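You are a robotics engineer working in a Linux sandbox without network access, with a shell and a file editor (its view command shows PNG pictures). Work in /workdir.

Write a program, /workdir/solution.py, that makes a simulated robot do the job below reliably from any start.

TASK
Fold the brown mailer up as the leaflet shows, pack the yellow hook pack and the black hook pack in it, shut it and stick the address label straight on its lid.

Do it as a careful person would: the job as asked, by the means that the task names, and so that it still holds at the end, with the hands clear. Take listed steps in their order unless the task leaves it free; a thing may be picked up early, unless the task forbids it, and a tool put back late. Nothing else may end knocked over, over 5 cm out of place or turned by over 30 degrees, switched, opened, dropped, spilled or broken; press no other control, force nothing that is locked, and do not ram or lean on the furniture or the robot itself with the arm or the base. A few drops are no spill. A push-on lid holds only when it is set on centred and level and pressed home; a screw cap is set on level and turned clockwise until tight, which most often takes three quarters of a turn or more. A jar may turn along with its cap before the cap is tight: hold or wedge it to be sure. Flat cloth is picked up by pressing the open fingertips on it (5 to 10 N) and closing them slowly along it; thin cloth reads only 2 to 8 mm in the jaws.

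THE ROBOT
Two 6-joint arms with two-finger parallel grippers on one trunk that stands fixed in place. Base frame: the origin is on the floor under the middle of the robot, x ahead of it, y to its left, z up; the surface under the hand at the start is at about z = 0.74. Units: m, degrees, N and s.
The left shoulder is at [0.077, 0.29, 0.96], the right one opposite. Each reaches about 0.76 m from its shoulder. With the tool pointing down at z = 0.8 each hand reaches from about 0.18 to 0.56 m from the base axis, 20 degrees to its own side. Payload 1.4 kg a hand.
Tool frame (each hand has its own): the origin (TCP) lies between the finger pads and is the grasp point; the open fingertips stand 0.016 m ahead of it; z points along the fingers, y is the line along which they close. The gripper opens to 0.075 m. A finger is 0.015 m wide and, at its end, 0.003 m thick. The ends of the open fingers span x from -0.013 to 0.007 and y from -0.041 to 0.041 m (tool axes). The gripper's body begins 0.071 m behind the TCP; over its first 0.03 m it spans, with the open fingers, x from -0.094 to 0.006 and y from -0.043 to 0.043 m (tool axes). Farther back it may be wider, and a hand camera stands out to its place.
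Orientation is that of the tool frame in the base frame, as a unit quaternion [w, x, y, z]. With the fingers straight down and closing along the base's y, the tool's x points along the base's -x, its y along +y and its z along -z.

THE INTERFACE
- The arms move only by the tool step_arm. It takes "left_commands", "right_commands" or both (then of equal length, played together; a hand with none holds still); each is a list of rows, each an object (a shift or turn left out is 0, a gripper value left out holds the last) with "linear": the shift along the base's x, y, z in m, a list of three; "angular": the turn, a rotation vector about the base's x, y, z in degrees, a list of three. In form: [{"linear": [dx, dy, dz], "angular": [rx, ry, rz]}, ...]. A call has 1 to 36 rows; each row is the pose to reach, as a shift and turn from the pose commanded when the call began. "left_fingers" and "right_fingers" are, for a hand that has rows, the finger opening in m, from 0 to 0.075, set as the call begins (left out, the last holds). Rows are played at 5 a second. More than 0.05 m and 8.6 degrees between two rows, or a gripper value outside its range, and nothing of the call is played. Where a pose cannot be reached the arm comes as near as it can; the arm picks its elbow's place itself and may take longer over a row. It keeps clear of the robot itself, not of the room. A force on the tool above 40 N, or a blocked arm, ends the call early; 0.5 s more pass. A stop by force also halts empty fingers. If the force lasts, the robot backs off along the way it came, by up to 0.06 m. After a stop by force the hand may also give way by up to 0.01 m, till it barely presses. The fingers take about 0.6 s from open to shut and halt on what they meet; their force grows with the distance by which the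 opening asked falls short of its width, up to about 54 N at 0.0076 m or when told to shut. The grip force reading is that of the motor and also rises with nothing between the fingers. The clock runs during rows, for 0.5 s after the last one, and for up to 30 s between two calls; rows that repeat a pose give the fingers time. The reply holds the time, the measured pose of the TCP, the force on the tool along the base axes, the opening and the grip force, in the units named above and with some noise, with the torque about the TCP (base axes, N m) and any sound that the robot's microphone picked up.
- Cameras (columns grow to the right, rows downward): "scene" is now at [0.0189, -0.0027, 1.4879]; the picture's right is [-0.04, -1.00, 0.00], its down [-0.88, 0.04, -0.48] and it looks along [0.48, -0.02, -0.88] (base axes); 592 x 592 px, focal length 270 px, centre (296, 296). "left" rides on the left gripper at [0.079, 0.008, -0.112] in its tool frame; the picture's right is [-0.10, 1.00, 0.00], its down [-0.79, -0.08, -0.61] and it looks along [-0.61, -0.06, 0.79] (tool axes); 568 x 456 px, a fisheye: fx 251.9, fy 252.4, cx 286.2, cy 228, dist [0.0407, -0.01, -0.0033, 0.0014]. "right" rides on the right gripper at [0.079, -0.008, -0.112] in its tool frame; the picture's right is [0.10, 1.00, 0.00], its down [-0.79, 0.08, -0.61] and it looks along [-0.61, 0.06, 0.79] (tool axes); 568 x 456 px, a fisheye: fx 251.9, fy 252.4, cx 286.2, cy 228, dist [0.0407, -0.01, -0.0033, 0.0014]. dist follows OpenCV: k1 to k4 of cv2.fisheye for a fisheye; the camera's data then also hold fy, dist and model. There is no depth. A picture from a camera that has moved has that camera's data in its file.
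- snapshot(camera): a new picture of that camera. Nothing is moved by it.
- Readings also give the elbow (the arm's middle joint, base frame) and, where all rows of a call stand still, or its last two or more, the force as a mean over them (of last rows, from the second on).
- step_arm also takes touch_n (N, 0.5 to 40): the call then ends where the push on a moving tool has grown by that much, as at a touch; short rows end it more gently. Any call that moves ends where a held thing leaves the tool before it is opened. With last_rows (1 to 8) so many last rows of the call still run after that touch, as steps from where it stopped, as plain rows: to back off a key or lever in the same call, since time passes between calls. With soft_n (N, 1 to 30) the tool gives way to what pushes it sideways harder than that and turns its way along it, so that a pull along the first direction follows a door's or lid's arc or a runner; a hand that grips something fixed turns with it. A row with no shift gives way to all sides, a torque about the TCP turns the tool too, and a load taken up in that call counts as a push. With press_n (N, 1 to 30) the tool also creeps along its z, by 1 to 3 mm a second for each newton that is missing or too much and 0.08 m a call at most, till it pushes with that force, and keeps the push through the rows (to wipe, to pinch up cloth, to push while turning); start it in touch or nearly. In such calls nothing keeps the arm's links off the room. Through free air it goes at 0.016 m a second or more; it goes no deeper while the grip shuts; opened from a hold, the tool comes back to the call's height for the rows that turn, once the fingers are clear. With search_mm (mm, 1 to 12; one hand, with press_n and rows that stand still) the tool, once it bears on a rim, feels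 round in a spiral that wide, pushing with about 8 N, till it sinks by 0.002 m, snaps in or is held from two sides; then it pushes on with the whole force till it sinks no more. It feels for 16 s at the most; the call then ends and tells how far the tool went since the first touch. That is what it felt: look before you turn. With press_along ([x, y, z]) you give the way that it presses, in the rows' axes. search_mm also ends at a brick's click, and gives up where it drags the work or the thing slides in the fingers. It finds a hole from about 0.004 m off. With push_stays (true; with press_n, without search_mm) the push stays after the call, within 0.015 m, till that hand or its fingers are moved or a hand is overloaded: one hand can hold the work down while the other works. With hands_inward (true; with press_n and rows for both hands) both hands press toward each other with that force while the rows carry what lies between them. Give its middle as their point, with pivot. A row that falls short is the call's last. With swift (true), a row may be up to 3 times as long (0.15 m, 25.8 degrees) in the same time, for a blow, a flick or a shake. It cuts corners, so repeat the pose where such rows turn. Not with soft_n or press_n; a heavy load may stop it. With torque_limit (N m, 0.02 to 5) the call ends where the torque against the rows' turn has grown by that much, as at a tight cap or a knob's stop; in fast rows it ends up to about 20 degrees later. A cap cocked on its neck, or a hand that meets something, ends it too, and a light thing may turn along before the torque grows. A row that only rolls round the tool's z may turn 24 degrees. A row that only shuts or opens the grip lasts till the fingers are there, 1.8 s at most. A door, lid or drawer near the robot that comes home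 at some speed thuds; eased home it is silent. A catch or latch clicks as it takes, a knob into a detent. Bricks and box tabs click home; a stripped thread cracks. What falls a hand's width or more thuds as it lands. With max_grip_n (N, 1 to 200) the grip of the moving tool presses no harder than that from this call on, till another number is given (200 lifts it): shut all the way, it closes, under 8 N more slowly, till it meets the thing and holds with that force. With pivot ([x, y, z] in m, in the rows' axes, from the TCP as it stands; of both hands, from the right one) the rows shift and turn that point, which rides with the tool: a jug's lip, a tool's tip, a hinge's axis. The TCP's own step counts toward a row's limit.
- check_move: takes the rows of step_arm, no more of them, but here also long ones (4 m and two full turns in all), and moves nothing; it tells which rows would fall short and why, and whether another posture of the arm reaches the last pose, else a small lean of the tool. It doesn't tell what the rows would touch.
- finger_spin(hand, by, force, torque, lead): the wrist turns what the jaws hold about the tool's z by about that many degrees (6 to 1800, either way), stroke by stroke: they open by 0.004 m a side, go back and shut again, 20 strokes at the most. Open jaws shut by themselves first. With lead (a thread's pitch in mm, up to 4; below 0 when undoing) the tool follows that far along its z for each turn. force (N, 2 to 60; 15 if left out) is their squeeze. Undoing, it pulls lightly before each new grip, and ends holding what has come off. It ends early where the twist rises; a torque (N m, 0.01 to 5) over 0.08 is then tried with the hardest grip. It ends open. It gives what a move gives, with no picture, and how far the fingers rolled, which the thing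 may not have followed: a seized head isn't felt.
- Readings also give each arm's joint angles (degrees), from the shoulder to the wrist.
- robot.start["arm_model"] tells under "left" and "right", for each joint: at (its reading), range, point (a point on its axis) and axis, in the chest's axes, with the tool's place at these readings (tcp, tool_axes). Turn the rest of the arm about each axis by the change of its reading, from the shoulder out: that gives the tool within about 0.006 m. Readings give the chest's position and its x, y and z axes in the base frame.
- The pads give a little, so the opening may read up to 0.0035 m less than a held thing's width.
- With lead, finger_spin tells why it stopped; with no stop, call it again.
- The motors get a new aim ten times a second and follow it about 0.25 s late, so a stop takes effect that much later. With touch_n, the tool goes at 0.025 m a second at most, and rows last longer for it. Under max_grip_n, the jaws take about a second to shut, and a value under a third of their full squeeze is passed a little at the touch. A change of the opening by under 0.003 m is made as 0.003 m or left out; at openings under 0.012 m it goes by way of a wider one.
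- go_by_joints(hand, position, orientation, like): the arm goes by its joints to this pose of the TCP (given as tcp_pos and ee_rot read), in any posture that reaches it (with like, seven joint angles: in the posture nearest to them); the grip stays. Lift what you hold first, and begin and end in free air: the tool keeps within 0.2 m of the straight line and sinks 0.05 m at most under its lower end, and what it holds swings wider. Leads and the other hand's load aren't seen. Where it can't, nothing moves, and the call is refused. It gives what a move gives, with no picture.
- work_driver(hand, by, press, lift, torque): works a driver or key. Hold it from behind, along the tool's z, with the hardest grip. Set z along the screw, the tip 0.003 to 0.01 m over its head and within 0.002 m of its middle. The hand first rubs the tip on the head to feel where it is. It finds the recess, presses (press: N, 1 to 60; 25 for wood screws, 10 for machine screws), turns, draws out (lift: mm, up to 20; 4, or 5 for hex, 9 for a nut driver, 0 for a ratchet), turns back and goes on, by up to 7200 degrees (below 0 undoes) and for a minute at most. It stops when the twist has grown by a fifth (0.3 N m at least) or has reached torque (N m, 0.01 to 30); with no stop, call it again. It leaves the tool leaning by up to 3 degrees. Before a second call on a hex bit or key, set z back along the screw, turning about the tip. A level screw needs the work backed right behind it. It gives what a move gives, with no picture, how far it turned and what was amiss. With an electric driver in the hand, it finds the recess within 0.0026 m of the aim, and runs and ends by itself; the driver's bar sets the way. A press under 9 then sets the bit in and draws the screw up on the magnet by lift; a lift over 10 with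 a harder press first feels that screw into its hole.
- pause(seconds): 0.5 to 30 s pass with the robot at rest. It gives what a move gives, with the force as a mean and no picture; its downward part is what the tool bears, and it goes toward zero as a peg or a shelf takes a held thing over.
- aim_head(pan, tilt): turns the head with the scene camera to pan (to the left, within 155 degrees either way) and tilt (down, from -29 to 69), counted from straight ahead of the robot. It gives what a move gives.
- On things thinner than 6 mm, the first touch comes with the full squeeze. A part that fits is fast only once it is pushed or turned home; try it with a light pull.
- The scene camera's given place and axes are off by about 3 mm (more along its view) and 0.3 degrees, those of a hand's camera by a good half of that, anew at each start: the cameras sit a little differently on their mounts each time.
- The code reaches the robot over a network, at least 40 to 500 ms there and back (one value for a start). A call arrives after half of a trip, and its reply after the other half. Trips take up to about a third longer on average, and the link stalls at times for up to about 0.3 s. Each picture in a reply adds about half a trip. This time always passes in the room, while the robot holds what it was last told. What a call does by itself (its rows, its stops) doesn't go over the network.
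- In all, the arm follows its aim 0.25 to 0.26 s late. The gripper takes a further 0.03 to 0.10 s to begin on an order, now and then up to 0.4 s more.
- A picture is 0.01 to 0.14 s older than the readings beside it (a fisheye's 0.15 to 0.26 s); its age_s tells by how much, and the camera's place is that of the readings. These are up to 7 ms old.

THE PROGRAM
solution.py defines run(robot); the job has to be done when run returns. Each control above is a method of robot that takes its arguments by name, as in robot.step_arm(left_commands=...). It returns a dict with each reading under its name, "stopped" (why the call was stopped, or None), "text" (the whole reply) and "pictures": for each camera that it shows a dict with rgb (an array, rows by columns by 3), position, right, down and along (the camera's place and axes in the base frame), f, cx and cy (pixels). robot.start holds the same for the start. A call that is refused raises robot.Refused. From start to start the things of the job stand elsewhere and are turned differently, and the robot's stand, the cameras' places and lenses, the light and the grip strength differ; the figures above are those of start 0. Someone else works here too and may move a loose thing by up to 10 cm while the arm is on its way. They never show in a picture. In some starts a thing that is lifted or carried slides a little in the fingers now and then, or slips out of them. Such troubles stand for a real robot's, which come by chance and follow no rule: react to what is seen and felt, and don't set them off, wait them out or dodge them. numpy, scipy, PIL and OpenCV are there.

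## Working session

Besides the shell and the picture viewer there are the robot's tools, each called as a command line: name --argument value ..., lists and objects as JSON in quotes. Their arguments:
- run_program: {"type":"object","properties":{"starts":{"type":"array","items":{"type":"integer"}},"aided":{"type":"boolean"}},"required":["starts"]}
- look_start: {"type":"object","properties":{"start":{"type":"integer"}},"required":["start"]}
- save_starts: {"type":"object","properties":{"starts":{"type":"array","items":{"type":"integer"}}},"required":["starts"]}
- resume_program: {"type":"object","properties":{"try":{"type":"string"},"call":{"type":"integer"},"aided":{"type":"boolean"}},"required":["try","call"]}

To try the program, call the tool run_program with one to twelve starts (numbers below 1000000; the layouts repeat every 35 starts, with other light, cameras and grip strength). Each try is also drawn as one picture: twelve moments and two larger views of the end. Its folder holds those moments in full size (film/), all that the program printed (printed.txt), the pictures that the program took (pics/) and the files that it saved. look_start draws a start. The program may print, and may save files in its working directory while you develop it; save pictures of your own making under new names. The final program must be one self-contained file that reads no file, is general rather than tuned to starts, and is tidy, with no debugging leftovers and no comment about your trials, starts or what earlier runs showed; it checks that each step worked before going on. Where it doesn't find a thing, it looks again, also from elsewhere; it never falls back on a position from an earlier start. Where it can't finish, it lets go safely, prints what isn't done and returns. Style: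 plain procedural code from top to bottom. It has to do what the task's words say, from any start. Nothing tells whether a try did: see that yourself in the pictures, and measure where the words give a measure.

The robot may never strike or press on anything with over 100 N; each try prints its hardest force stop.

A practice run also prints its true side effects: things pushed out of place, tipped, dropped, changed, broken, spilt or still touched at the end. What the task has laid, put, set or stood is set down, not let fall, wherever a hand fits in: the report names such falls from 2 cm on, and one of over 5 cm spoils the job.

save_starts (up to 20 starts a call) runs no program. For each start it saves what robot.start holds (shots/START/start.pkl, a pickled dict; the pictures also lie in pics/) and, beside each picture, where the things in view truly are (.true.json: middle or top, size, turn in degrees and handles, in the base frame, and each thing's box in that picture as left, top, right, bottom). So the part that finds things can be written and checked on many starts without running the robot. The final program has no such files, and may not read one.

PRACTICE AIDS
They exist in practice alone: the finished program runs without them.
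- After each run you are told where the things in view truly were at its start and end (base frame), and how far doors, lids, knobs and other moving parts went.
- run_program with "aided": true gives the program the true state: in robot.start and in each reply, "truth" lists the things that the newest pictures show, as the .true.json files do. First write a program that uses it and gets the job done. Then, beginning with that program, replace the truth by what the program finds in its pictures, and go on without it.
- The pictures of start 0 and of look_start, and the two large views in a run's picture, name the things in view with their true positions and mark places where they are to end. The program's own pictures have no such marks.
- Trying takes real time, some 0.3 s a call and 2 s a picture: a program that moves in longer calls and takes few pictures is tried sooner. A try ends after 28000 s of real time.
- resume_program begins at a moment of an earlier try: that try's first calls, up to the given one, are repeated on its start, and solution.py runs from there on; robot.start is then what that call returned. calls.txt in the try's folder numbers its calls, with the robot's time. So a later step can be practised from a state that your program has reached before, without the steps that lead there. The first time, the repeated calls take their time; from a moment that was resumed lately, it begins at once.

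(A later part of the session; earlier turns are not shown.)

View /workdir/dev/m.png

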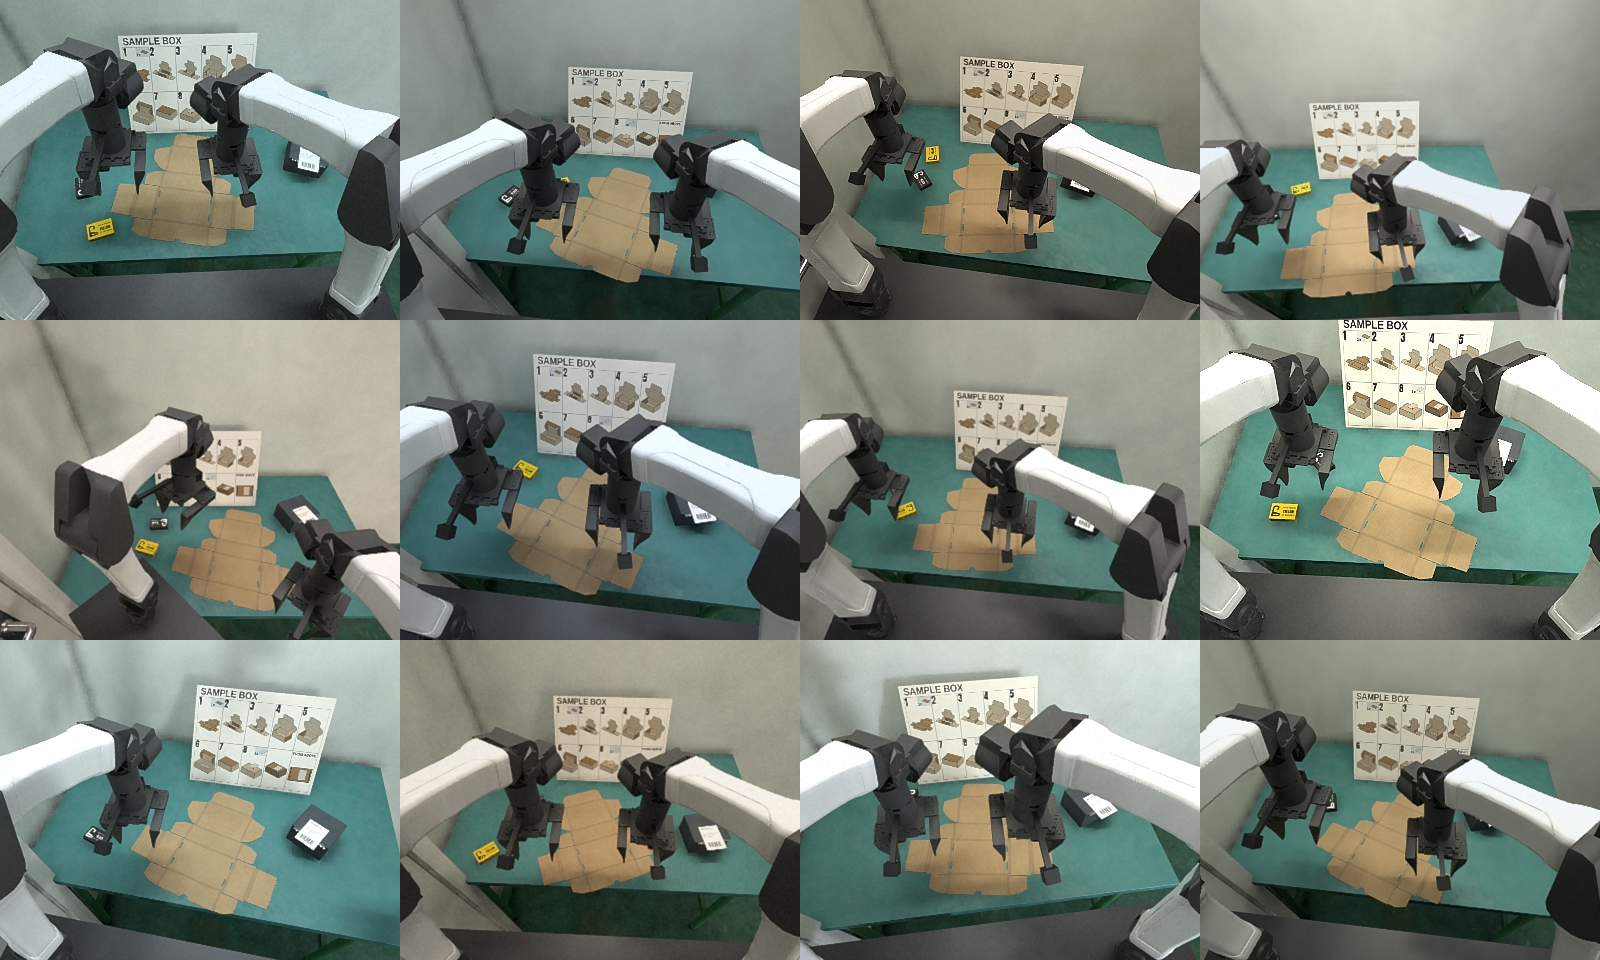

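```bash
cd /workdir; python3 - <<'E'
import cv2,pickle,numpy as np
for name,r in (('m1',range(12,24)),('m2',list(range(24,35))+[4])):
  ims=[]
  for s in r:
    d=pickle.load(open(f'/workdir/shots/{s}/start.pkl','rb'))
    im=d['pictures']['scene']['rgb'][100:440,100:500].copy()
    cv2.putText(im,str(s),(5,20),0,0.7,(255,0,0),2)
    ims.append(im)
  M=np.vstack([np.hstack(ims[i*4:i*4+4]) for i in range(3)])
  cv2.imwrite(f'/workdir/dev/{name}.png',M[...,::-1])
E
python3 - <<'E'
import json
for s in (19,13):
  seen=set()
  for c in ['scene','right','left']:
    for t in json.load(open(f'/workdir/shots/{s}/pics/000_{c}.true.json'))['things']:
        if t['name'] not in seen: print(t); seen.add(t['name'])
E
```

```text
{'name': 'brown mailer', 'centre': [0.53, 0.067, 0.741], 'size': [0.176, 0.113, 0.003], 'yaw': 42.0, 'tilt': 0, 'foot_top_z': [0.74, 0.743], 'box': [269, 277, 317, 336]}
{'name': 'hook pack', 'centre': [0.52, 0.397, 0.749], 'size': [0.072, 0.048, 0.018], 'yaw': -172.0, 'tilt': 0, 'foot_top_z': [0.74, 0.758], 'box': [182, 287, 204, 305]}
{'name': 'brown mailer inside', 'top': [0.528, 0.07, 0.743], 'size': [0.132, 0.086], 'yaw': 42.0}
{'name': 'address label', 'centre': [0.5, -0.232, 0.815], 'size': [0.06, 0.085, 0.0], 'yaw': -91.0, 'tilt': 0, 'foot_top_z': [0.814, 0.816], 'box': [398, 304, 423, 326]}
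{'name': 'brown mailer tuck flap', 'centre': [0.361, 0.257, 0.741], 'handles': [[0.348, 0.271, 0.741]], 'moves': 'turns', 'axis': [0.74, 0.67, 0.0], 'pivot': [0.379, 0.237, 0.741], 'now': -0.0, 'shut_open': [90.0, 0.0], 'box': [206, 324, 245, 371]}
{'name': 'brown mailer left inner wall', 'centre': [0.392, -0.057, 0.741], 'handles': [[0.375, -0.072, 0.741]], 'moves': 'turns', 'axis': [-0.67, 0.74, 0.0], 'pivot': [0.414, -0.037, 0.741], 'now': 0.0, 'shut_open': [90.0, 0.0], 'box': [317, 342, 360, 370]}
{'name': 'brown mailer lid', 'centre': [0.415, 0.196, 0.741], 'moves': 'turns', 'axis': [0.74, 0.67, 0.0], 'pivot': [0.452, 0.155, 0.741], 'now': -0.0, 'shut_open': [90.0, 0.0], 'box': [221, 305, 281, 365]}
{'name': 'brown mailer left wall top', 'centre': [0.416, -0.035, 0.741], 'moves': 'turns', 'axis': [-0.67, 0.74, 0.0], 'pivot': [0.419, -0.032, 0.741], 'now': 0.0, 'shut_open': [90.0, 0.0]}
{'name': 'door lever', 'centre': [0.239, 0.514, 1.021], 'handles': [[0.208, 0.436, 1.022]], 'moves': 'turns', 'axis': [0.0, -1.0, 0.0], 'pivot': [0.278, 0.494, 1.02], 'now': -0.0, 'shut_open': [0.0, 40.0], 'box': [75, 304, 92, 325]}
{'name': 'brown mailer left lid wing', 'centre': [0.341, 0.13, 0.741], 'handles': [[0.317, 0.124, 0.741]], 'moves': 'turns', 'axis': [-0.67, 0.74, 0.0], 'pivot': [0.359, 0.143, 0.741], 'now': 0.0, 'shut_open': [90.0, 0.0], 'box': [249, 344, 282, 375]}
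{'name': 'brown mailer left back ear', 'centre': [0.391, 0.058, 0.741], 'handles': [[0.379, 0.042, 0.741]], 'moves': 'turns', 'axis': [-0.67, 0.74, 0.0], 'pivot': [0.409, 0.076, 0.741], 'now': 0.0, 'shut_open': [90.0, 0.0], 'box': [284, 335, 310, 357]}
{'name': 'brown mailer right lid wing', 'centre': [0.489, 0.263, 0.741], 'handles': [[0.497, 0.286, 0.741]], 'moves': 'turns', 'axis': [0.67, -0.74, 0.0], 'pivot': [0.474, 0.246, 0.741], 'now': 0.0, 'shut_open': [90.0, 0.0], 'box': [221, 301, 253, 321]}
{'name': 'brown mailer left outer wall', 'centre': [0.442, -0.012, 0.741], 'moves': 'turns', 'axis': [-0.67, 0.74, 0.0], 'pivot': [0.465, 0.009, 0.741], 'now': -0.0, 'shut_open': [90.0, 0.0], 'box': [302, 320, 332, 352]}
{'name': 'brown mailer back wall', 'centre': [0.472, 0.132, 0.741], 'moves': 'turns', 'axis': [0.74, 0.67, 0.0], 'pivot': [0.493, 0.11, 0.741], 'now': -0.0, 'shut_open': [90.0, 0.0], 'box': [252, 294, 301, 346]}
{'name': 'brown mailer left front ear', 'centre': [0.506, -0.07, 0.741], 'handles': [[0.489, -0.08, 0.741]], 'moves': 'turns', 'axis': [-0.67, 0.74, 0.0], 'pivot': [0.526, -0.055, 0.741], 'now': -0.0, 'shut_open': [90.0, 0.0]}
{'name': 'brown mailer', 'centre': [0.393, 0.082, 0.741], 'size': [0.176, 0.113, 0.003], 'yaw': -71.0, 'tilt': 0, 'foot_top_z': [0.74, 0.743], 'box': [283, 264, 334, 295]}
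{'name': 'hook pack', 'centre': [0.425, 0.384, 0.749], 'size': [0.072, 0.048, 0.018], 'yaw': 31.0, 'tilt': 0, 'foot_top_z': [0.74, 0.758], 'box': [225, 241, 241, 262]}
{'name': 'brown mailer inside', 'top': [0.397, 0.083, 0.743], 'size': [0.132, 0.086], 'yaw': -71.0}
{'name': 'address label', 'centre': [0.488, -0.229, 0.815], 'size': [0.06, 0.085, 0.0], 'yaw': -96.0, 'tilt': 0, 'foot_top_z': [0.814, 0.816], 'box': [396, 255, 419, 281]}
{'name': 'brown mailer left inner wall', 'centre': [0.331, 0.257, 0.741], 'handles': [[0.324, 0.278, 0.741]], 'moves': 'turns', 'axis': [0.94, 0.33, 0.0], 'pivot': [0.341, 0.229, 0.741], 'now': 0.0, 'shut_open': [90.0, 0.0], 'box': [247, 268, 265, 296]}
{'name': 'brown mailer left wall top', 'centre': [0.342, 0.226, 0.741], 'moves': 'turns', 'axis': [0.94, 0.33, 0.0], 'pivot': [0.344, 0.223, 0.741], 'now': 0.0, 'shut_open': [90.0, 0.0], 'box': [264, 268, 266, 295]}
{'name': 'brown mailer left outer wall', 'centre': [0.354, 0.194, 0.741], 'moves': 'turns', 'axis': [0.94, 0.33, 0.0], 'pivot': [0.364, 0.165, 0.741], 'now': -0.0, 'shut_open': [90.0, 0.0], 'box': [266, 266, 284, 296]}
{'name': 'brown mailer left back ear', 'centre': [0.437, 0.214, 0.741], 'handles': [[0.427, 0.231, 0.741]], 'moves': 'turns', 'axis': [0.94, 0.33, 0.0], 'pivot': [0.448, 0.191, 0.741], 'now': 0.0, 'shut_open': [90.0, 0.0], 'box': [269, 253, 284, 267]}
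{'name': 'brown mailer left front ear', 'centre': [0.276, 0.157, 0.741], 'handles': [[0.273, 0.177, 0.741]], 'moves': 'turns', 'axis': [0.94, 0.33, 0.0], 'pivot': [0.282, 0.133, 0.741], 'now': -0.0, 'shut_open': [90.0, 0.0], 'box': [270, 296, 286, 311]}
{'name': 'brown mailer left lid wing', 'centre': [0.523, 0.233, 0.741], 'handles': [[0.527, 0.257, 0.741]], 'moves': 'turns', 'axis': [0.94, 0.33, 0.0], 'pivot': [0.529, 0.211, 0.741], 'now': 0.0, 'shut_open': [90.0, 0.0], 'box': [271, 231, 285, 252]}
{'name': 'brown mailer back wall', 'centre': [0.475, 0.111, 0.741], 'moves': 'turns', 'axis': [0.33, -0.94, 0.0], 'pivot': [0.446, 0.1, 0.741], 'now': -0.0, 'shut_open': [90.0, 0.0], 'box': [283, 250, 330, 267]}
{'name': 'brown mailer front wall', 'centre': [0.311, 0.053, 0.741], 'moves': 'turns', 'axis': [-0.33, 0.94, 0.0], 'pivot': [0.34, 0.063, 0.741], 'now': 0.0, 'shut_open': [90.0, 0.0], 'box': [285, 292, 336, 312]}
{'name': 'brown mailer lid', 'centre': [0.556, 0.139, 0.741], 'moves': 'turns', 'axis': [0.33, -0.94, 0.0], 'pivot': [0.504, 0.121, 0.741], 'now': -0.0, 'shut_open': [90.0, 0.0], 'box': [284, 227, 326, 253]}
{'name': 'door lever', 'centre': [0.139, 0.514, 1.021], 'handles': [[0.108, 0.436, 1.022]], 'moves': 'turns', 'axis': [0.0, -1.0, 0.0], 'pivot': [0.178, 0.494, 1.02], 'now': -0.0, 'shut_open': [0.0, 40.0], 'box': [107, 285, 129, 312]}
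{'name': 'label feeder', 'centre': [0.528, -0.233, 0.777], 'size': [0.12, 0.118, 0.075], 'yaw': -96.0, 'tilt': 0, 'foot_top_z': [0.74, 0.815], 'box': [382, 240, 430, 285]}
```

View /workdir/dev/m1.png

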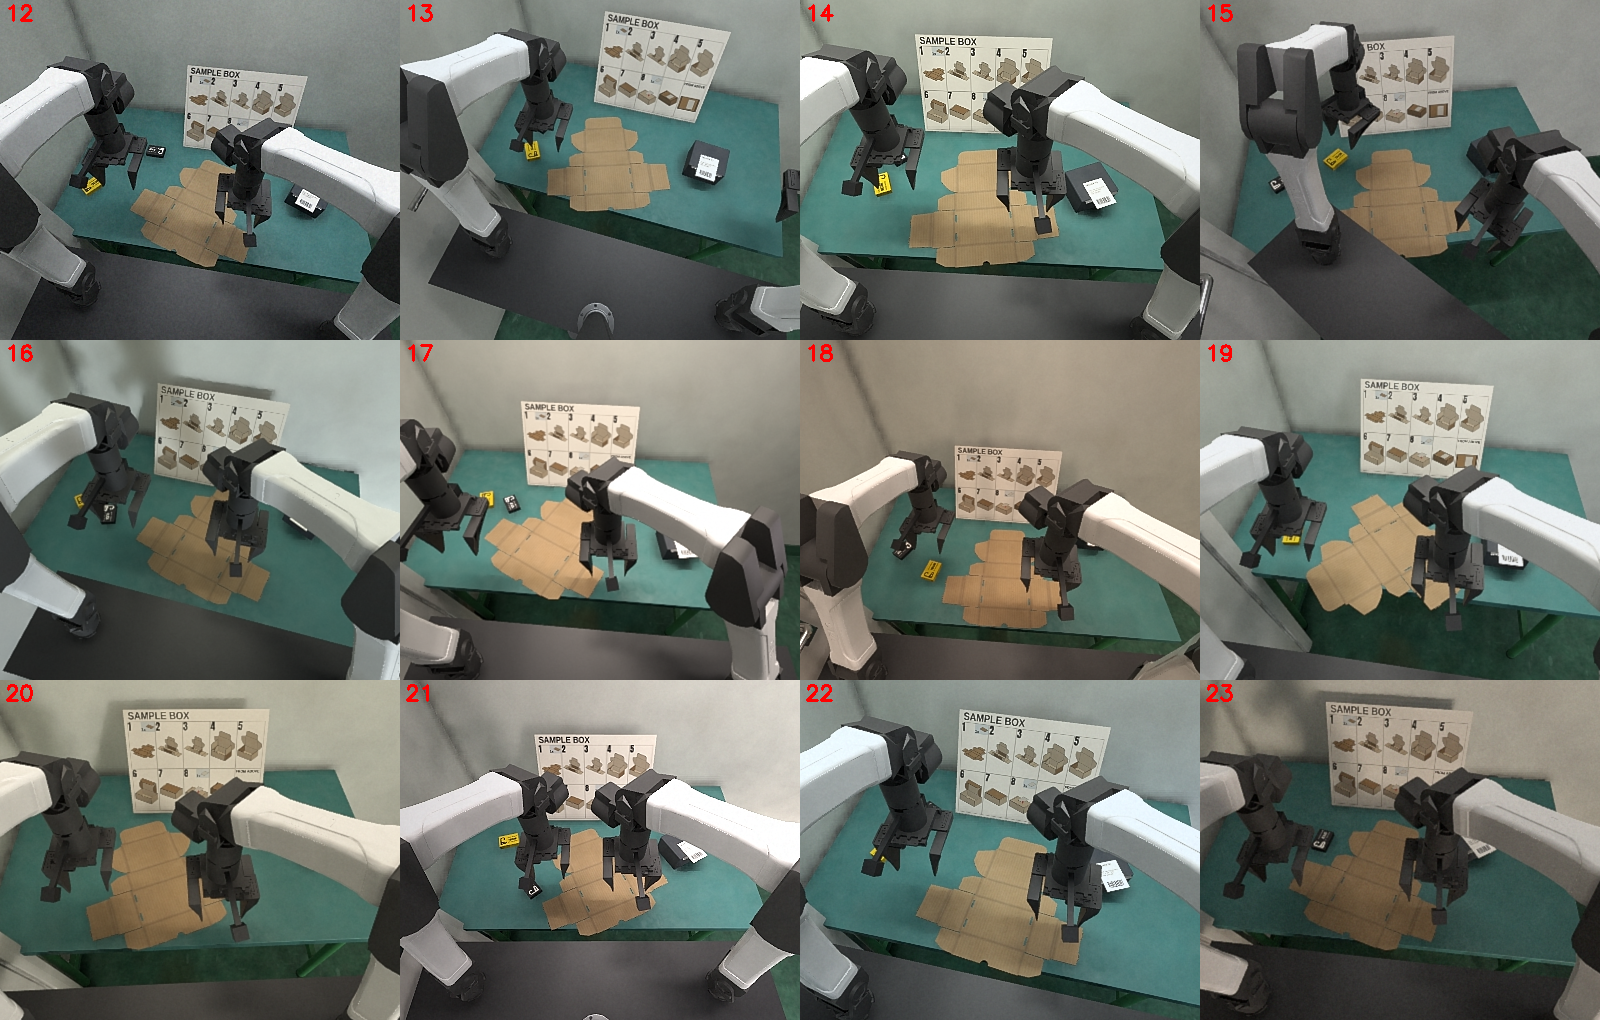

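View /workdir/dev/m2.png

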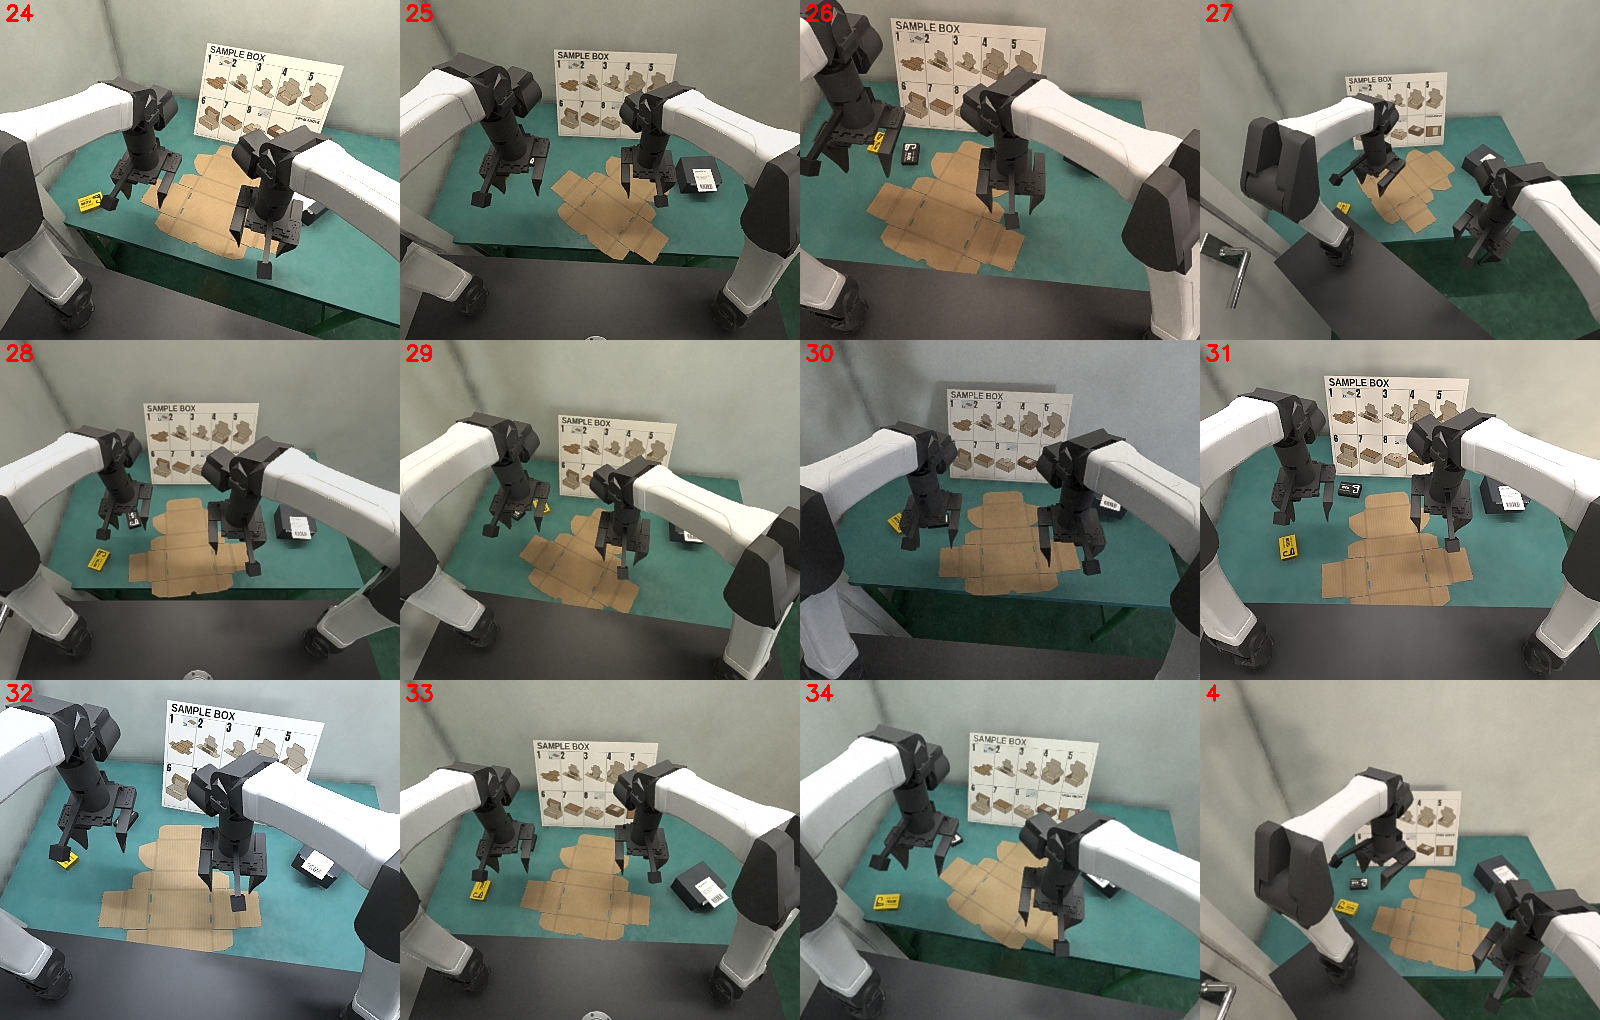

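```bash
cd /workdir; python3 - <<'E'
import pickle,numpy as np
d=pickle.load(open('shots/0/start.pkl','rb'))
p=d['pictures']['scene']
def g(u,v,z):
    r=p['right']*(u-p['cx'])/p['f']+p['down']*(v-p['cy'])/p['f']+p['along']
    return p['position']+r*(z-p['position'][2])/r[2]
print(g(232,233,0.74),g(350,230,0.74))
for z in (0.95,1.0,1.05): print(g(219,135,z),g(357,133,z))
E
cat > solution.py <<'E'
import numpy as np
from scipy.spatial.transform import Rotation as Rot

def quat_to_R(q): return Rot.from_quat([q[1],q[2],q[3],q[0]])
DOWN=Rot.from_quat([0,1,0,0])
def run(robot):
    st=robot.start
    cmd={h:(np.array(st[h+'_tcp_pos']),quat_to_R(st[h+'_ee_rot'])) for h in ('left','right')}
    def go(**t):
        n=1
        for h,(p,R) in t.items():
            n=max(n,int(np.ceil(np.linalg.norm(p-cmd[h][0])/0.03)),int(np.ceil(np.degrees((R*cmd[h][1].inv()).magnitude())/7)))
        kw={}
        for h,(p,R) in t.items():
            dp=np.array(p)-cmd[h][0]; dr=(R*cmd[h][1].inv()).as_rotvec(degrees=True)
            kw[h+'_commands']=[{'linear':list(dp*min(1,i/n)),'angular':list(dr*min(1,i/n))} for i in range(1,n+3)]
            cmd[h]=(np.array(p),R)
        r=robot.step_arm(**kw); print(r['text']); print(list(r.keys()), list(r['pictures'].keys())); return r
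    go(left=(np.array([0.3,0.4,1.0]),DOWN),right=(np.array([0.3,-0.4,1.0]),DOWN))
    robot.snapshot(camera='scene')
    r=robot.aim_head(pan=0,tilt=35); print(r['text'])
    robot.snapshot(camera='scene')
    Ry=lambda a:Rot.from_euler('y',a,degrees=True)
    go(left=(np.array([0.5,0.1,0.95]),Ry(-40)*DOWN))
    robot.snapshot(camera='left')
    for y in (0.12,0.02,-0.08):
        for z in (0.93,0.84):
            go(left=(np.array([0.68,y,z]),Ry(-60)*DOWN))
            robot.snapshot(camera='left')
    go(left=(np.array([0.4,0.25,1.0]),DOWN))
    r=robot.aim_head(pan=0,tilt=60)
    go(right=(np.array([0.45,-0.37,0.9]),DOWN))
    robot.snapshot(camera='right')
    go(right=(np.array([0.42,-0.3,0.86]),Ry(-30)*DOWN))
    robot.snapshot(camera='right')
    print(robot.start.get('truth'))
E
```

```text
[0.69301078 0.20130928 0.74      ] [ 0.68985951 -0.22661771  0.74      ]
[0.93589579 0.21872231 0.95      ] [ 0.92840031 -0.24587424  0.95      ]
[0.85065728 0.1981402  1.        ] [ 0.84385854 -0.2232702   1.        ]
[0.76541878 0.17755809 1.05      ] [ 0.75931678 -0.20066616  1.05      ]
```

run_program --starts '[0]' --aided true

```text
start 0: the program ran to its end; ended at 36 s after 24 calls; force stops 0; side effects: none; picture: runs/004_start0/film.png
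truly, at the start (base frame, m): brown mailer middle [0.391, 0.018, 0.741], turned -100.0 degrees; hook pack middle [0.32, 0.259, 0.749], turned -74.0 degrees; brown mailer inside top [0.395, 0.017, 0.743], turned -100.0 degrees; hook pack middle [0.467, 0.33, 0.749], turned 12.0 degrees; address label middle [0.5, -0.372, 0.815], turned -109.0 degrees; brown mailer right front ear middle [0.287, -0.075, 0.741], turned to -0.0 degrees (shut 90.0, open 0.0); brown mailer right outer wall middle [0.37, -0.099, 0.741], turned to -0.0 degrees (shut 90.0, open 0.0); brown mailer right wall top middle [0.364, -0.133, 0.741], turned to 0.0 degrees (shut 90.0, open 0.0); brown mailer right inner wall middle [0.358, -0.165, 0.741], turned to 0.0 degrees (shut 90.0, open 0.0); brown mailer front wall middle [0.306, 0.033, 0.741], turned to 0.0 degrees (shut 90.0, open 0.0); brown mailer right back ear middle [0.456, -0.106, 0.741], turned to 0.0 degrees (shut 90.0, open 0.0); brown mailer left front ear middle [0.327, 0.141, 0.741], turned to -0.0 degrees (shut 90.0, open 0.0); brown mailer back wall middle [0.477, 0.002, 0.741], turned to -0.0 degrees (shut 90.0, open 0.0); brown mailer left outer wall middle [0.413, 0.135, 0.741], turned to -0.0 degrees (shut 90.0, open 0.0); brown mailer left wall top middle [0.419, 0.168, 0.741], turned to 0.0 degrees (shut 90.0, open 0.0); brown mailer left inner wall middle [0.425, 0.201, 0.741], turned to 0.0 degrees (shut 90.0, open 0.0)
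truly, at the end (base frame, m): brown mailer middle [0.392, 0.018, 0.742], turned -100.0 degrees; hook pack middle [0.32, 0.259, 0.749], turned -74.0 degrees; brown mailer inside top [0.396, 0.017, 0.743], turned -100.0 degrees; hook pack middle [0.467, 0.33, 0.749], turned 12.0 degrees; address label middle [0.5, -0.372, 0.815], turned -109.0 degrees; label feeder middle [0.538, -0.385, 0.777], turned -109.0 degrees; brown mailer right inner wall middle [0.358, -0.165, 0.742], turned to -0.0 degrees (shut 90.0, open 0.0); brown mailer right wall top middle [0.364, -0.133, 0.742], turned to -0.0 degrees (shut 90.0, open 0.0); brown mailer right back ear middle [0.456, -0.106, 0.742], turned to 0.0 degrees (shut 90.0, open 0.0); brown mailer left inner wall middle [0.425, 0.201, 0.742], turned to -0.0 degrees (shut 90.0, open 0.0); brown mailer right outer wall middle [0.37, -0.099, 0.742], turned to 0.0 degrees (shut 90.0, open 0.0); brown mailer left wall top middle [0.419, 0.168, 0.742], turned to -0.0 degrees (shut 90.0, open 0.0); brown mailer right lid wing middle [0.544, -0.112, 0.742], turned to 0.0 degrees (shut 90.0, open 0.0); brown mailer left outer wall middle [0.413, 0.135, 0.742], turned to 0.0 degrees (shut 90.0, open 0.0); brown mailer left front ear middle [0.327, 0.141, 0.742], turned to 0.0 degrees (shut 90.0, open 0.0); brown mailer right front ear middle [0.288, -0.075, 0.742], turned to 0.0 degrees (shut 90.0, open 0.0)
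truly, parts that move: brown mailer right front ear turns from 90 (shut) to 0 (open) degrees: -0 at the start, -0 to -0 on the way, 0 at the end; brown mailer right outer wall turns from 90 (shut) to 0 (open) degrees: -0 at the start, -0 to -0 on the way, 0 at the end; brown mailer right wall top turns from 90 (shut) to 0 (open) degrees: 0 at the start, 0 to 0 on the way, -0 at the end; brown mailer right inner wall turns from 90 (shut) to 0 (open) degrees: 0 at the start, 0 to 0 on the way, -0 at the end; brown mailer front wall turns from 90 (shut) to 0 (open) degrees: 0 at the start, 0 to 0 on the way, 0 at the end; brown mailer right back ear turns from 90 (shut) to 0 (open) degrees: 0 at the start, 0 to 0 on the way, 0 at the end; brown mailer left front ear turns from 90 (shut) to 0 (open) degrees: -0 at the start, -0 to -0 on the way, 0 at the end; brown mailer back wall turns from 90 (shut) to 0 (open) degrees: -0 at the start, -0 to -0 on the way, -0 at the end
[0.072, 0.048, 0.018], 'yaw': 12.0, 'tilt': 0, 'foot_top_z': [0.74, 0.758]}, {'name': 'address label', 'centre': [0.5, -0.372, 0.815], 'size': [0.06, 0.085, 0.0], 'yaw': -109.0, 'tilt': 0, 'foot_top_z': [0.814, 0.816]}, {'name': 'brown mailer right front ear', 'centre': [0.287, -0.075, 0.741], 'handles': [[0.288, -0.095, 0.741]], 'moves': 'turns', 'axis': [-0.98, 0.18, 0.0], 'pivot': [0.29, -0.05, 0.741], 'now': -0.0, 'shut_open': [90.0, 0.0]}, {'name': 'brown mailer right outer wall', 'centre': [0.37, -0.099, 0.741], 'moves': 'turns', 'axis': [-0.98, 0.18, 0.0], 'pivot': [0.375, -0.069, 0.741], 'now': -0.0, 'shut_open': [90.0, 0.0]}, {'name': 'brown mailer right wall top', 'centre': [0.364, -0.133, 0.741], 'moves': 'turns', 'axis': [-0.98, 0.18, 0.0], 'pivot': [0.364, -0.129, 0.741], 'now': 0.0, 'shut_open':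 [90.0, 0.0]}, {'name': 'brown mailer right inner wall', 'centre': [0.358, -0.165, 0.741], 'handles': [[0.354, -0.187, 0.741]], 'moves': 'turns', 'axis': [-0.98, 0.18, 0.0], 'pivot': [0.363, -0.136, 0.741], 'now': 0.0, 'shut_open': [90.0, 0.0]}, {'name': 'brown mailer front wall', 'centre': [0.306, 0.033, 0.741], 'moves': 'turns', 'axis': [0.18, 0.98, 0.0], 'pivot': [0.336, 0.028, 0.741], 'now': 0.0, 'shut_open': [90.0, 0.0]}, {'name': 'brown mailer right back ear', 'centre': [0.456, -0.106, 0.741], 'handles': [[0.448, -0.124, 0.741]], 'moves': 'turns', 'axis': [-0.98, 0.18, 0.0], 'pivot': [0.462, -0.082, 0.741], 'now': 0.0, 'shut_open': [90.0, 0.0]}, {'name': 'brown mailer left front ear', 'centre': [0.327, 0.141, 0.741], 'handles': [[0.334, 0.16, 0.741]], 'moves': 'turns', 'axis': [0.98, -0.18, 0.0], 'pivot': [0.32, 0.117, 0.741], 'now': -0.0, 'shut_open': [90.0, 0.0]}, {'name': 'brown mailer back wall', 'centre': [0.477, 0.002, 0.741], 'moves': 'turns', 'axis': [-0.18, -0.98, 0.0], 'pivot': [0.447, 0.008, 0.741], 'now': -0.0, 'shut_open': [90.0, 0.0]}, {'name': 'brown mailer left outer wall', 'centre': [0.413, 0.135, 0.741], 'moves': 'turns', 'axis': [0.98, -0.18, 0.0], 'pivot': [0.407, 0.105, 0.741], 'now': -0.0, 'shut_open': [90.0, 0.0]}, {'name': 'brown mailer left wall top', 'centre': [0.419, 0.168, 0.741], 'moves': 'turns', 'axis': [0.98, -0.18, 0.0], 'pivot': [0.418, 0.165, 0.741], 'now': 0.0, 'shut_open': [90.0, 0.0]}, {'name': 'brown mailer left inner wall', 'centre': [0.425, 0.201, 0.741], 'handles': [[0.429, 0.223, 0.741]], 'moves': 'turns', 'axis': [0.98, -0.18, 0.0], 'pivot': [0.419, 0.171, 0.741], 'now': 0.0, 'shut_open': [90.0, 0.0]}]
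```

```bash
cd /workdir; ls runs/004_start0 runs/004_start0/*/; cat runs/004_start0/calls.txt | cut -c1-200; head -c 3000 runs/004_start0/printed.txt
```

```text
runs/004_start0:
calls.txt
film
film.png
pics
printed.txt
solution.py

runs/004_start0/film/:
00_0s.png
01_3s.png
02_3s.png
03_5s.png
04_12s.png
05_19s.png
06_19s.png
07_24s.png
08_31s.png
09_36s.png
10_36s.png
11_36s.png

runs/004_start0/pics/:
000_left.json
000_left.png
000_right.json
000_right.png
000_scene.json
000_scene.png
002_scene.json
002_scene.png
004_scene.json
004_scene.png
006_left.json
006_left.png
009_left.json
009_left.png
011_left.json
011_left.png
013_left.json
013_left.png
016_left.json
016_left.png
018_left.json
018_left.png
021_left.json
021_left.png
026_right.json
026_right.png
028_right.json
028_right.png
1 3.3 s step_arm
2 3.5 s snapshot
3 5.1 s aim_head
4 5.3 s snapshot
5 9.2 s step_arm
6 9.4 s snapshot
7 12.0 s step_arm
8 12.2 s snapshot
9 14.3 s step_arm
10 14.5 s snapshot
11 16.7 s step_arm
12 16.9 s snapshot
13 19.0 s step_arm
14 19.2 s snapshot
15 21.1 s step_arm
16 21.3 s snapshot
17 24.4 s step_arm
18 24.6 s snapshot
19 29.0 s step_arm
20 30.5 s aim_head
21 33.0 s step_arm
22 33.3 s snapshot
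23 35.5 s step_arm
24 35.7 s snapshot
time: 3.3
left_tcp_pos: [0.2988, 0.3986, 0.9985]
left_ee_rot: [0.001, 0.001, 1.0, 0.003]
left_ft_force: [-1.4, -1.2, -1.5]
left_mean force: [-2.8, -1.35, -2.03]
left_torque: [0.03, -0.02, 0.0]
left_gripper_width: 0.0751
left_grasp_force: 0.1
left_joint angles: [-19.1, 5.8, 0.0, 94.2, 79.7, 90.2, -19.2]
left_elbow: [0.104, 0.315, 1.2231]
right_tcp_pos: [0.2995, -0.3998, 0.9991]
right_ee_rot: [0.001, 0.001, 1.0, -0.004]
right_ft_force: [-2.6, 1.7, -0.8]
right_mean force: [-3.49, 1.38, -2.36]
right_torque: [0.0, 0.01, 0.0]
right_gripper_width: 0.0751
right_grasp_force: 0.0
right_joint angles: [-19.2, 6.0, 0.0, 93.9, 79.8, 90.4, -19.1]
right_elbow: [0.1052, -0.316, 1.223]
left joints allow a turn about the tool's z of: [100.0, -140.0]
right joints allow a turn about the tool's z of: [140.0, -100.0]
chest position: [-0.0001, 0.0, 0.96]
chest axes: [[1.0, 0.0, 0.0], [0.0, 1.0, 0.0], [0.0, 0.0, 1.0]]
head pan, tilt: [-2.3, 61.5]
['stopped', 'text', 'time', 'left_tcp_pos', 'left_ee_rot', 'left_ft_force', 'left_mean force', 'left_torque', 'left_gripper_width', 'left_grasp_force', 'left_joint angles', 'left_elbow', 'right_tcp_pos', 'right_ee_rot', 'right_ft_force', 'right_mean force', 'right_torque', 'right_gripper_width', 'right_grasp_force', 'right_joint angles', 'right_elbow', "left joints allow a turn about the tool's z of", "right joints allow a turn about the tool's z of", 'chest position', 'chest axes', 'head pan, tilt', 'truth', 'pictures'] []
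time: 5.1
left_tcp_pos: [0.2988, 0.3986, 0.9985]
left_ee_rot: [0.001, 0.001, 1.0, 0.003]
left_ft_force: [-2.2, -1.3, -1.5]
left_torque: [0.07, -0.01, 0.01]
left_gripper_width: 0.0751
left_grasp_force: 0.1
left_joint angles: [-19.1, 5.8, 0.0, 94.2, 79.7, 90.2, -19.2]
left_elbow: [0.104, 0.315, 1.2231]
right_tcp_pos: [0.2996, -0.3999, 0.9991]
right_ee_rot: [0.001, 0.001, 1.0, -0.004]
right_ft_force: [-2.2, 2.0, -1.6]
right_torque: [-0.04, -0.02, -0.01]
right_gripper_width: 0.0751
right_grasp_force: 0.0
right_joint angles: [-19.2, 6.0, 0.0, 93.9, 79.9, 90.4, -19.1]
right_elbow: [0.1052, -0.316, 1.223]
chest position: [-0.0001, 0.0, 0.96]
chest axes: [[1.0, 0.0, 0.0], [0.0, 1.0, 0.0], [0.0, 0.0, 1.0]]
head pan, tilt: [0.1, 35.1]
time: 9.2
left_tcp_pos: [0.4954, 0.1019, 0.9541]
left_ee_rot: [0.339, 0.002, 0.941, -0.001]
left_ft_force: [-2.9, 2.6, 0.3]
left_mean force: [-3.36, 2.15, -0.83]
left_torque: [0.0, 0.04, -0.04]
left_gripper_width: 0.0751
left_grasp_force: 0.0
left_joint angles: [28.6, 22.3, 0.0, 89.2, 32.4, 107.6, 22.6]
left_elbow: [0.1651, 0.2431, 1.2039]
right_tcp_pos: [0.2997, -0.4, 0.9992]
right_ee_rot: [0.001, 0.001, 1.0, -0.004]
right_ft_force: [-2.6, 2.0, -1.6]
right_mean force: [-2.4, 1.56, -1.35]
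right_torque: [-0.05, 0.0, -0.01]
right_gripper_width: 0.0751
right_grasp_force: 0.2
right_joint angles: [-19.2, 6.0, 0.0, 93.8, 79.9, 90.4, -19.1]
right_elbow: [0.1052, -0.316, 1.223]
left joints allow a turn about the tool's z of: [140.0, -90.0]
chest position: [-0.0001, 0.0, 0.96]
chest axes: [[1.0, 0
```

View /workdir/runs/004_start0/film.png

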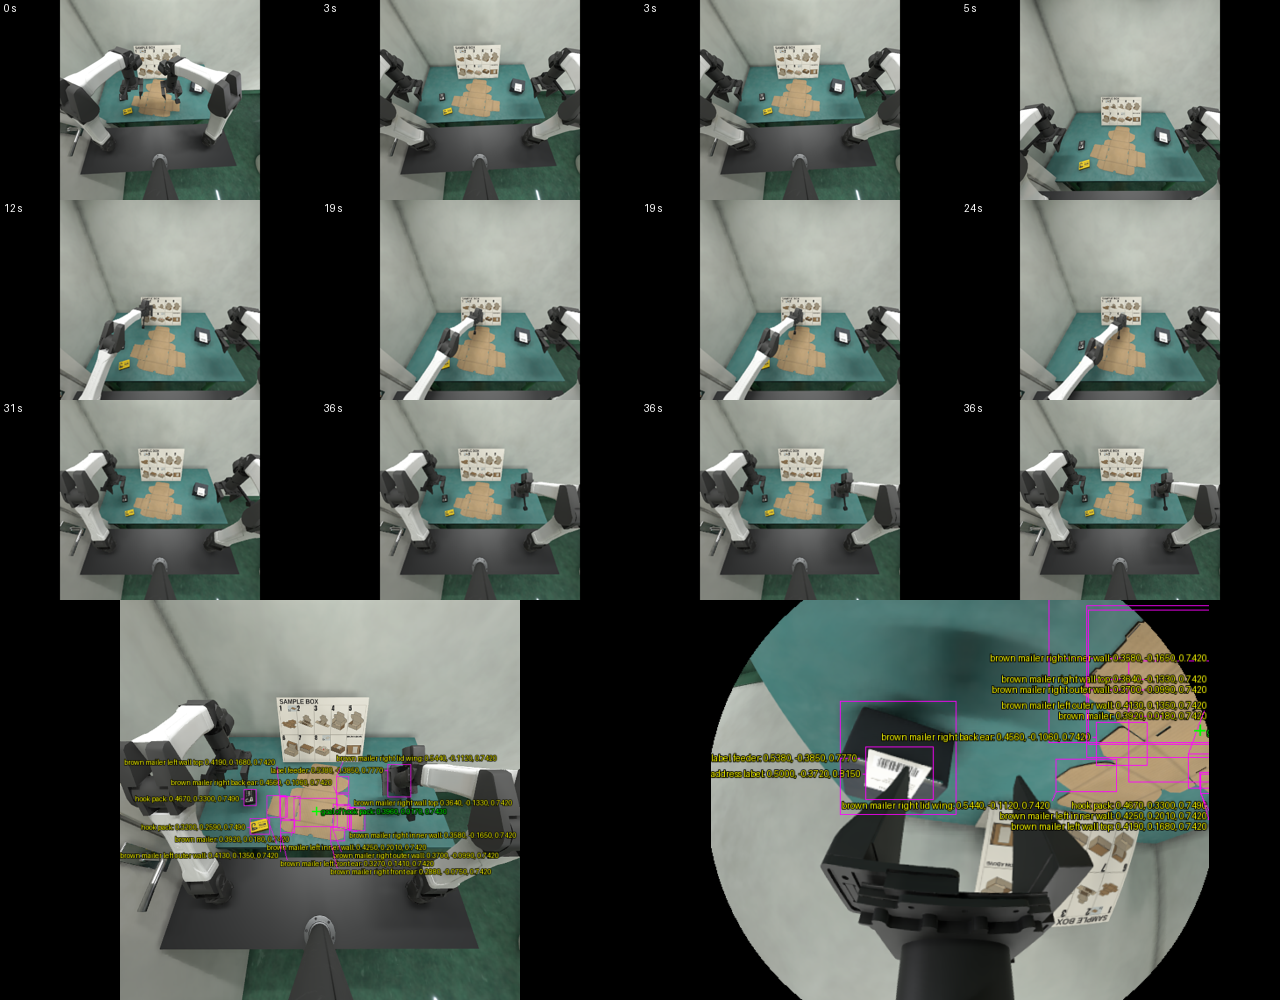

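```bash
cd /workdir; python3 - <<'E'
import cv2,numpy as np
ims=[cv2.imread(f'runs/004_start0/pics/{n}_left.png')[::-1,::-1] for n in ('009','011','013','016','018','021')]
M=np.vstack([np.hstack(ims[0::2]),np.hstack(ims[1::2])])
cv2.imwrite('dev/m.png',M)
im=cv2.imread('runs/004_start0/pics/004_scene.png')[275:380,230:370]
cv2.imwrite('dev/m1.png',cv2.resize(im,None,fx=8,fy=8,interpolation=cv2.INTER_CUBIC))
E
```

```text
(no output)
```

View /workdir/dev/m.png

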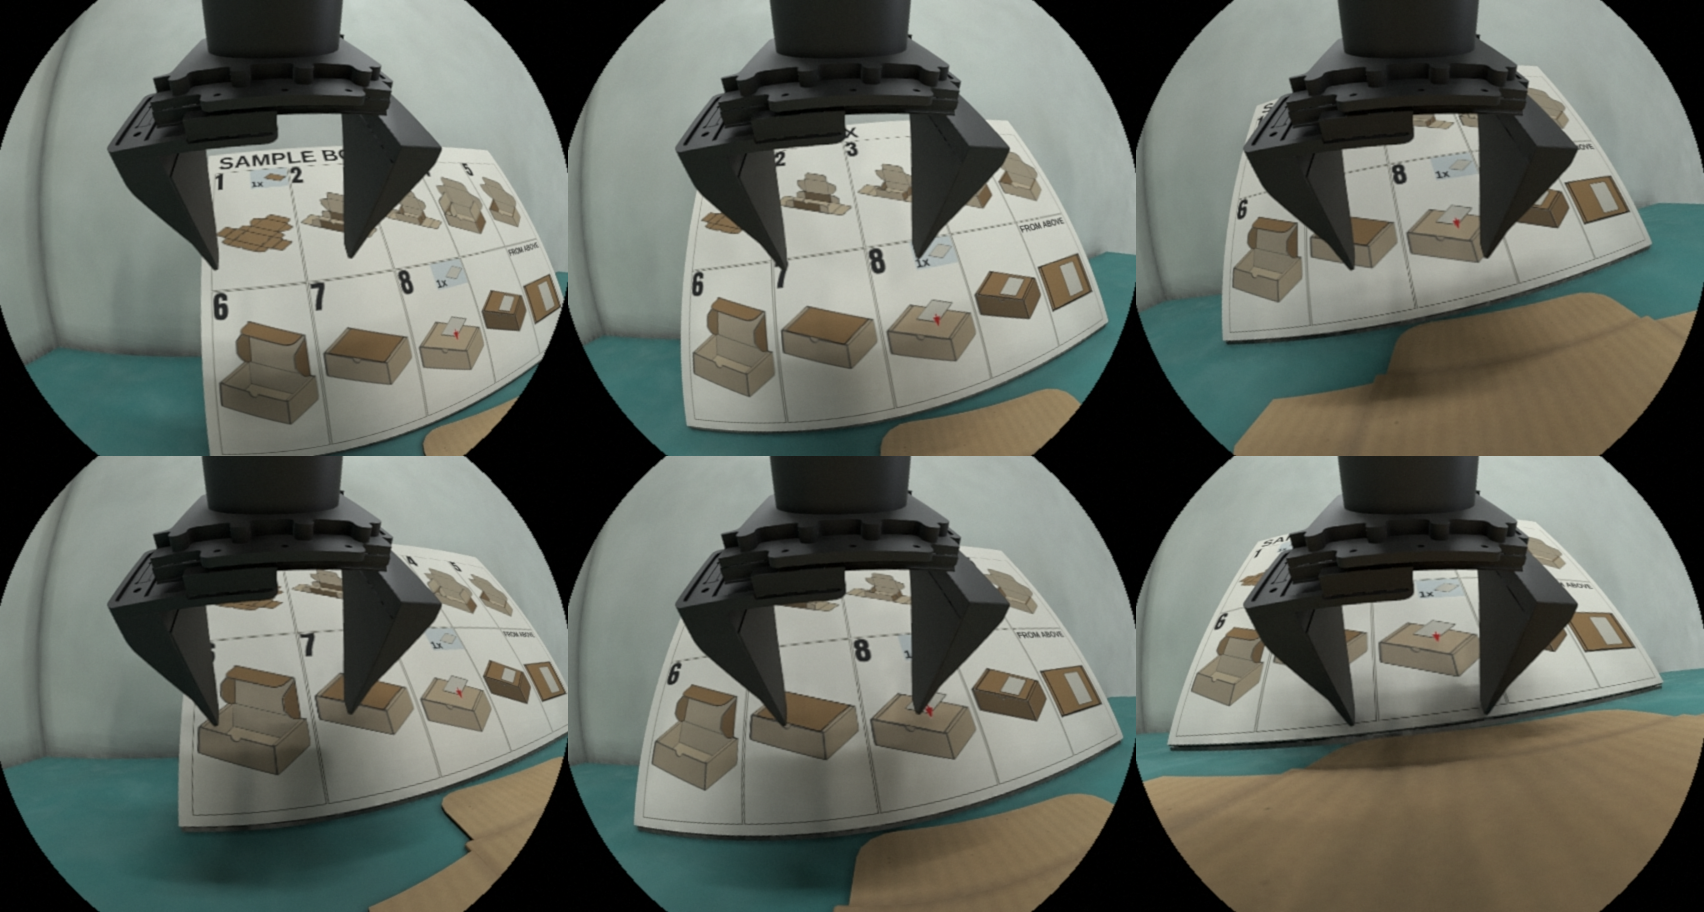

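```bash
cd /workdir; cat > solution.py <<'E'
import numpy as np
from scipy.spatial.transform import Rotation as Rot

def quat_to_R(q): return Rot.from_quat([q[1],q[2],q[3],q[0]])
DOWN=Rot.from_quat([0,1,0,0])
def run(robot):
    st=robot.start
    cmd={h:(np.array(st[h+'_tcp_pos']),quat_to_R(st[h+'_ee_rot'])) for h in ('left','right')}
    def go(fing={},**t):
        n=1
        for h,(p,R) in t.items():
            n=max(n,int(np.ceil(np.linalg.norm(p-cmd[h][0])/0.03)),int(np.ceil(np.degrees((R*cmd[h][1].inv()).magnitude())/7)))
        kw=dict(fing)
        for h,(p,R) in t.items():
            dp=np.array(p)-cmd[h][0]; dr=(R*cmd[h][1].inv()).as_rotvec(degrees=True)
            kw[h+'_commands']=[{'linear':list(dp*min(1,i/n)),'angular':list(dr*min(1,i/n))} for i in range(1,n+3)]
            cmd[h]=(np.array(p),R)
        r=robot.step_arm(**kw); print(r['text']); return r
    Ry=lambda a:Rot.from_euler('y',a,degrees=True)
    Rz=lambda a:Rot.from_euler('z',a,degrees=True)
    A=np.array
    go(left=(A([0.3,0.4,1.0]),DOWN),right=(A([0.3,-0.4,1.0]),DOWN))
    for y in (0.13,0.03):
        go(left=(A([0.68,y,1.05]),Ry(-65)*DOWN))
        robot.snapshot(camera='left')
    go(left=(A([0.3,0.4,1.0]),DOWN))
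    for y,z in ((-0.06,1.05),(-0.16,1.05),(-0.17,0.91)):
        go(right=(A([0.68,y,z]),Ry(-65)*DOWN))
        robot.snapshot(camera='right')
    go(right=(A([0.3,-0.4,1.0]),DOWN))
    for x,y in ((0.4,0.02),(0.52,0.0),(0.42,0.13)):
        go(left=(A([x,y,0.86]),Ry(20)*DOWN))
        robot.snapshot(camera='left')
    # look at each other's hand
    go(left=(A([0.40,0.16,0.95]),Rz(-90)*Ry(-45)*DOWN),right=(A([0.40,-0.05,0.9]),DOWN),fing=dict(right_fingers=0.0))
    robot.snapshot(camera='left')
    go(right=(A([0.40,-0.05,0.9]),Rz(90)*DOWN))
    robot.snapshot(camera='left')
    go(right=(A([0.40,-0.05,0.9]),Rz(90)*DOWN),fing=dict(right_fingers=0.075))
    robot.snapshot(camera='left')
    go(right=(A([0.40,-0.05,0.9]),Rz(-90)*DOWN))
    robot.snapshot(camera='left')
    go(right=(A([0.40,-0.05,0.9]),Rz(-90)*DOWN),fing=dict(right_fingers=0.0))
    robot.snapshot(camera='left')
    go(left=(A([0.3,0.4,1.0]),DOWN),right=(A([0.3,-0.3,1.0]),DOWN))
    go(right=(A([0.43,-0.30,0.81]),Rz(-10)*Ry(-35)*DOWN),fing=dict(right_fingers=0.075))
    robot.snapshot(camera='right')
    go(right=(A([0.52,-0.37,0.90]),Rz(-19)*Ry(15)*DOWN))
    robot.snapshot(camera='right')
    go(right=(A([0.46,-0.24,0.90]),Rz(-80)*Ry(-45)*DOWN))
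    go(right=(A([0.50,-0.27,0.84]),Rz(-80)*Ry(-45)*DOWN))
    robot.snapshot(camera='right')
E
```

```text
(no output)
```

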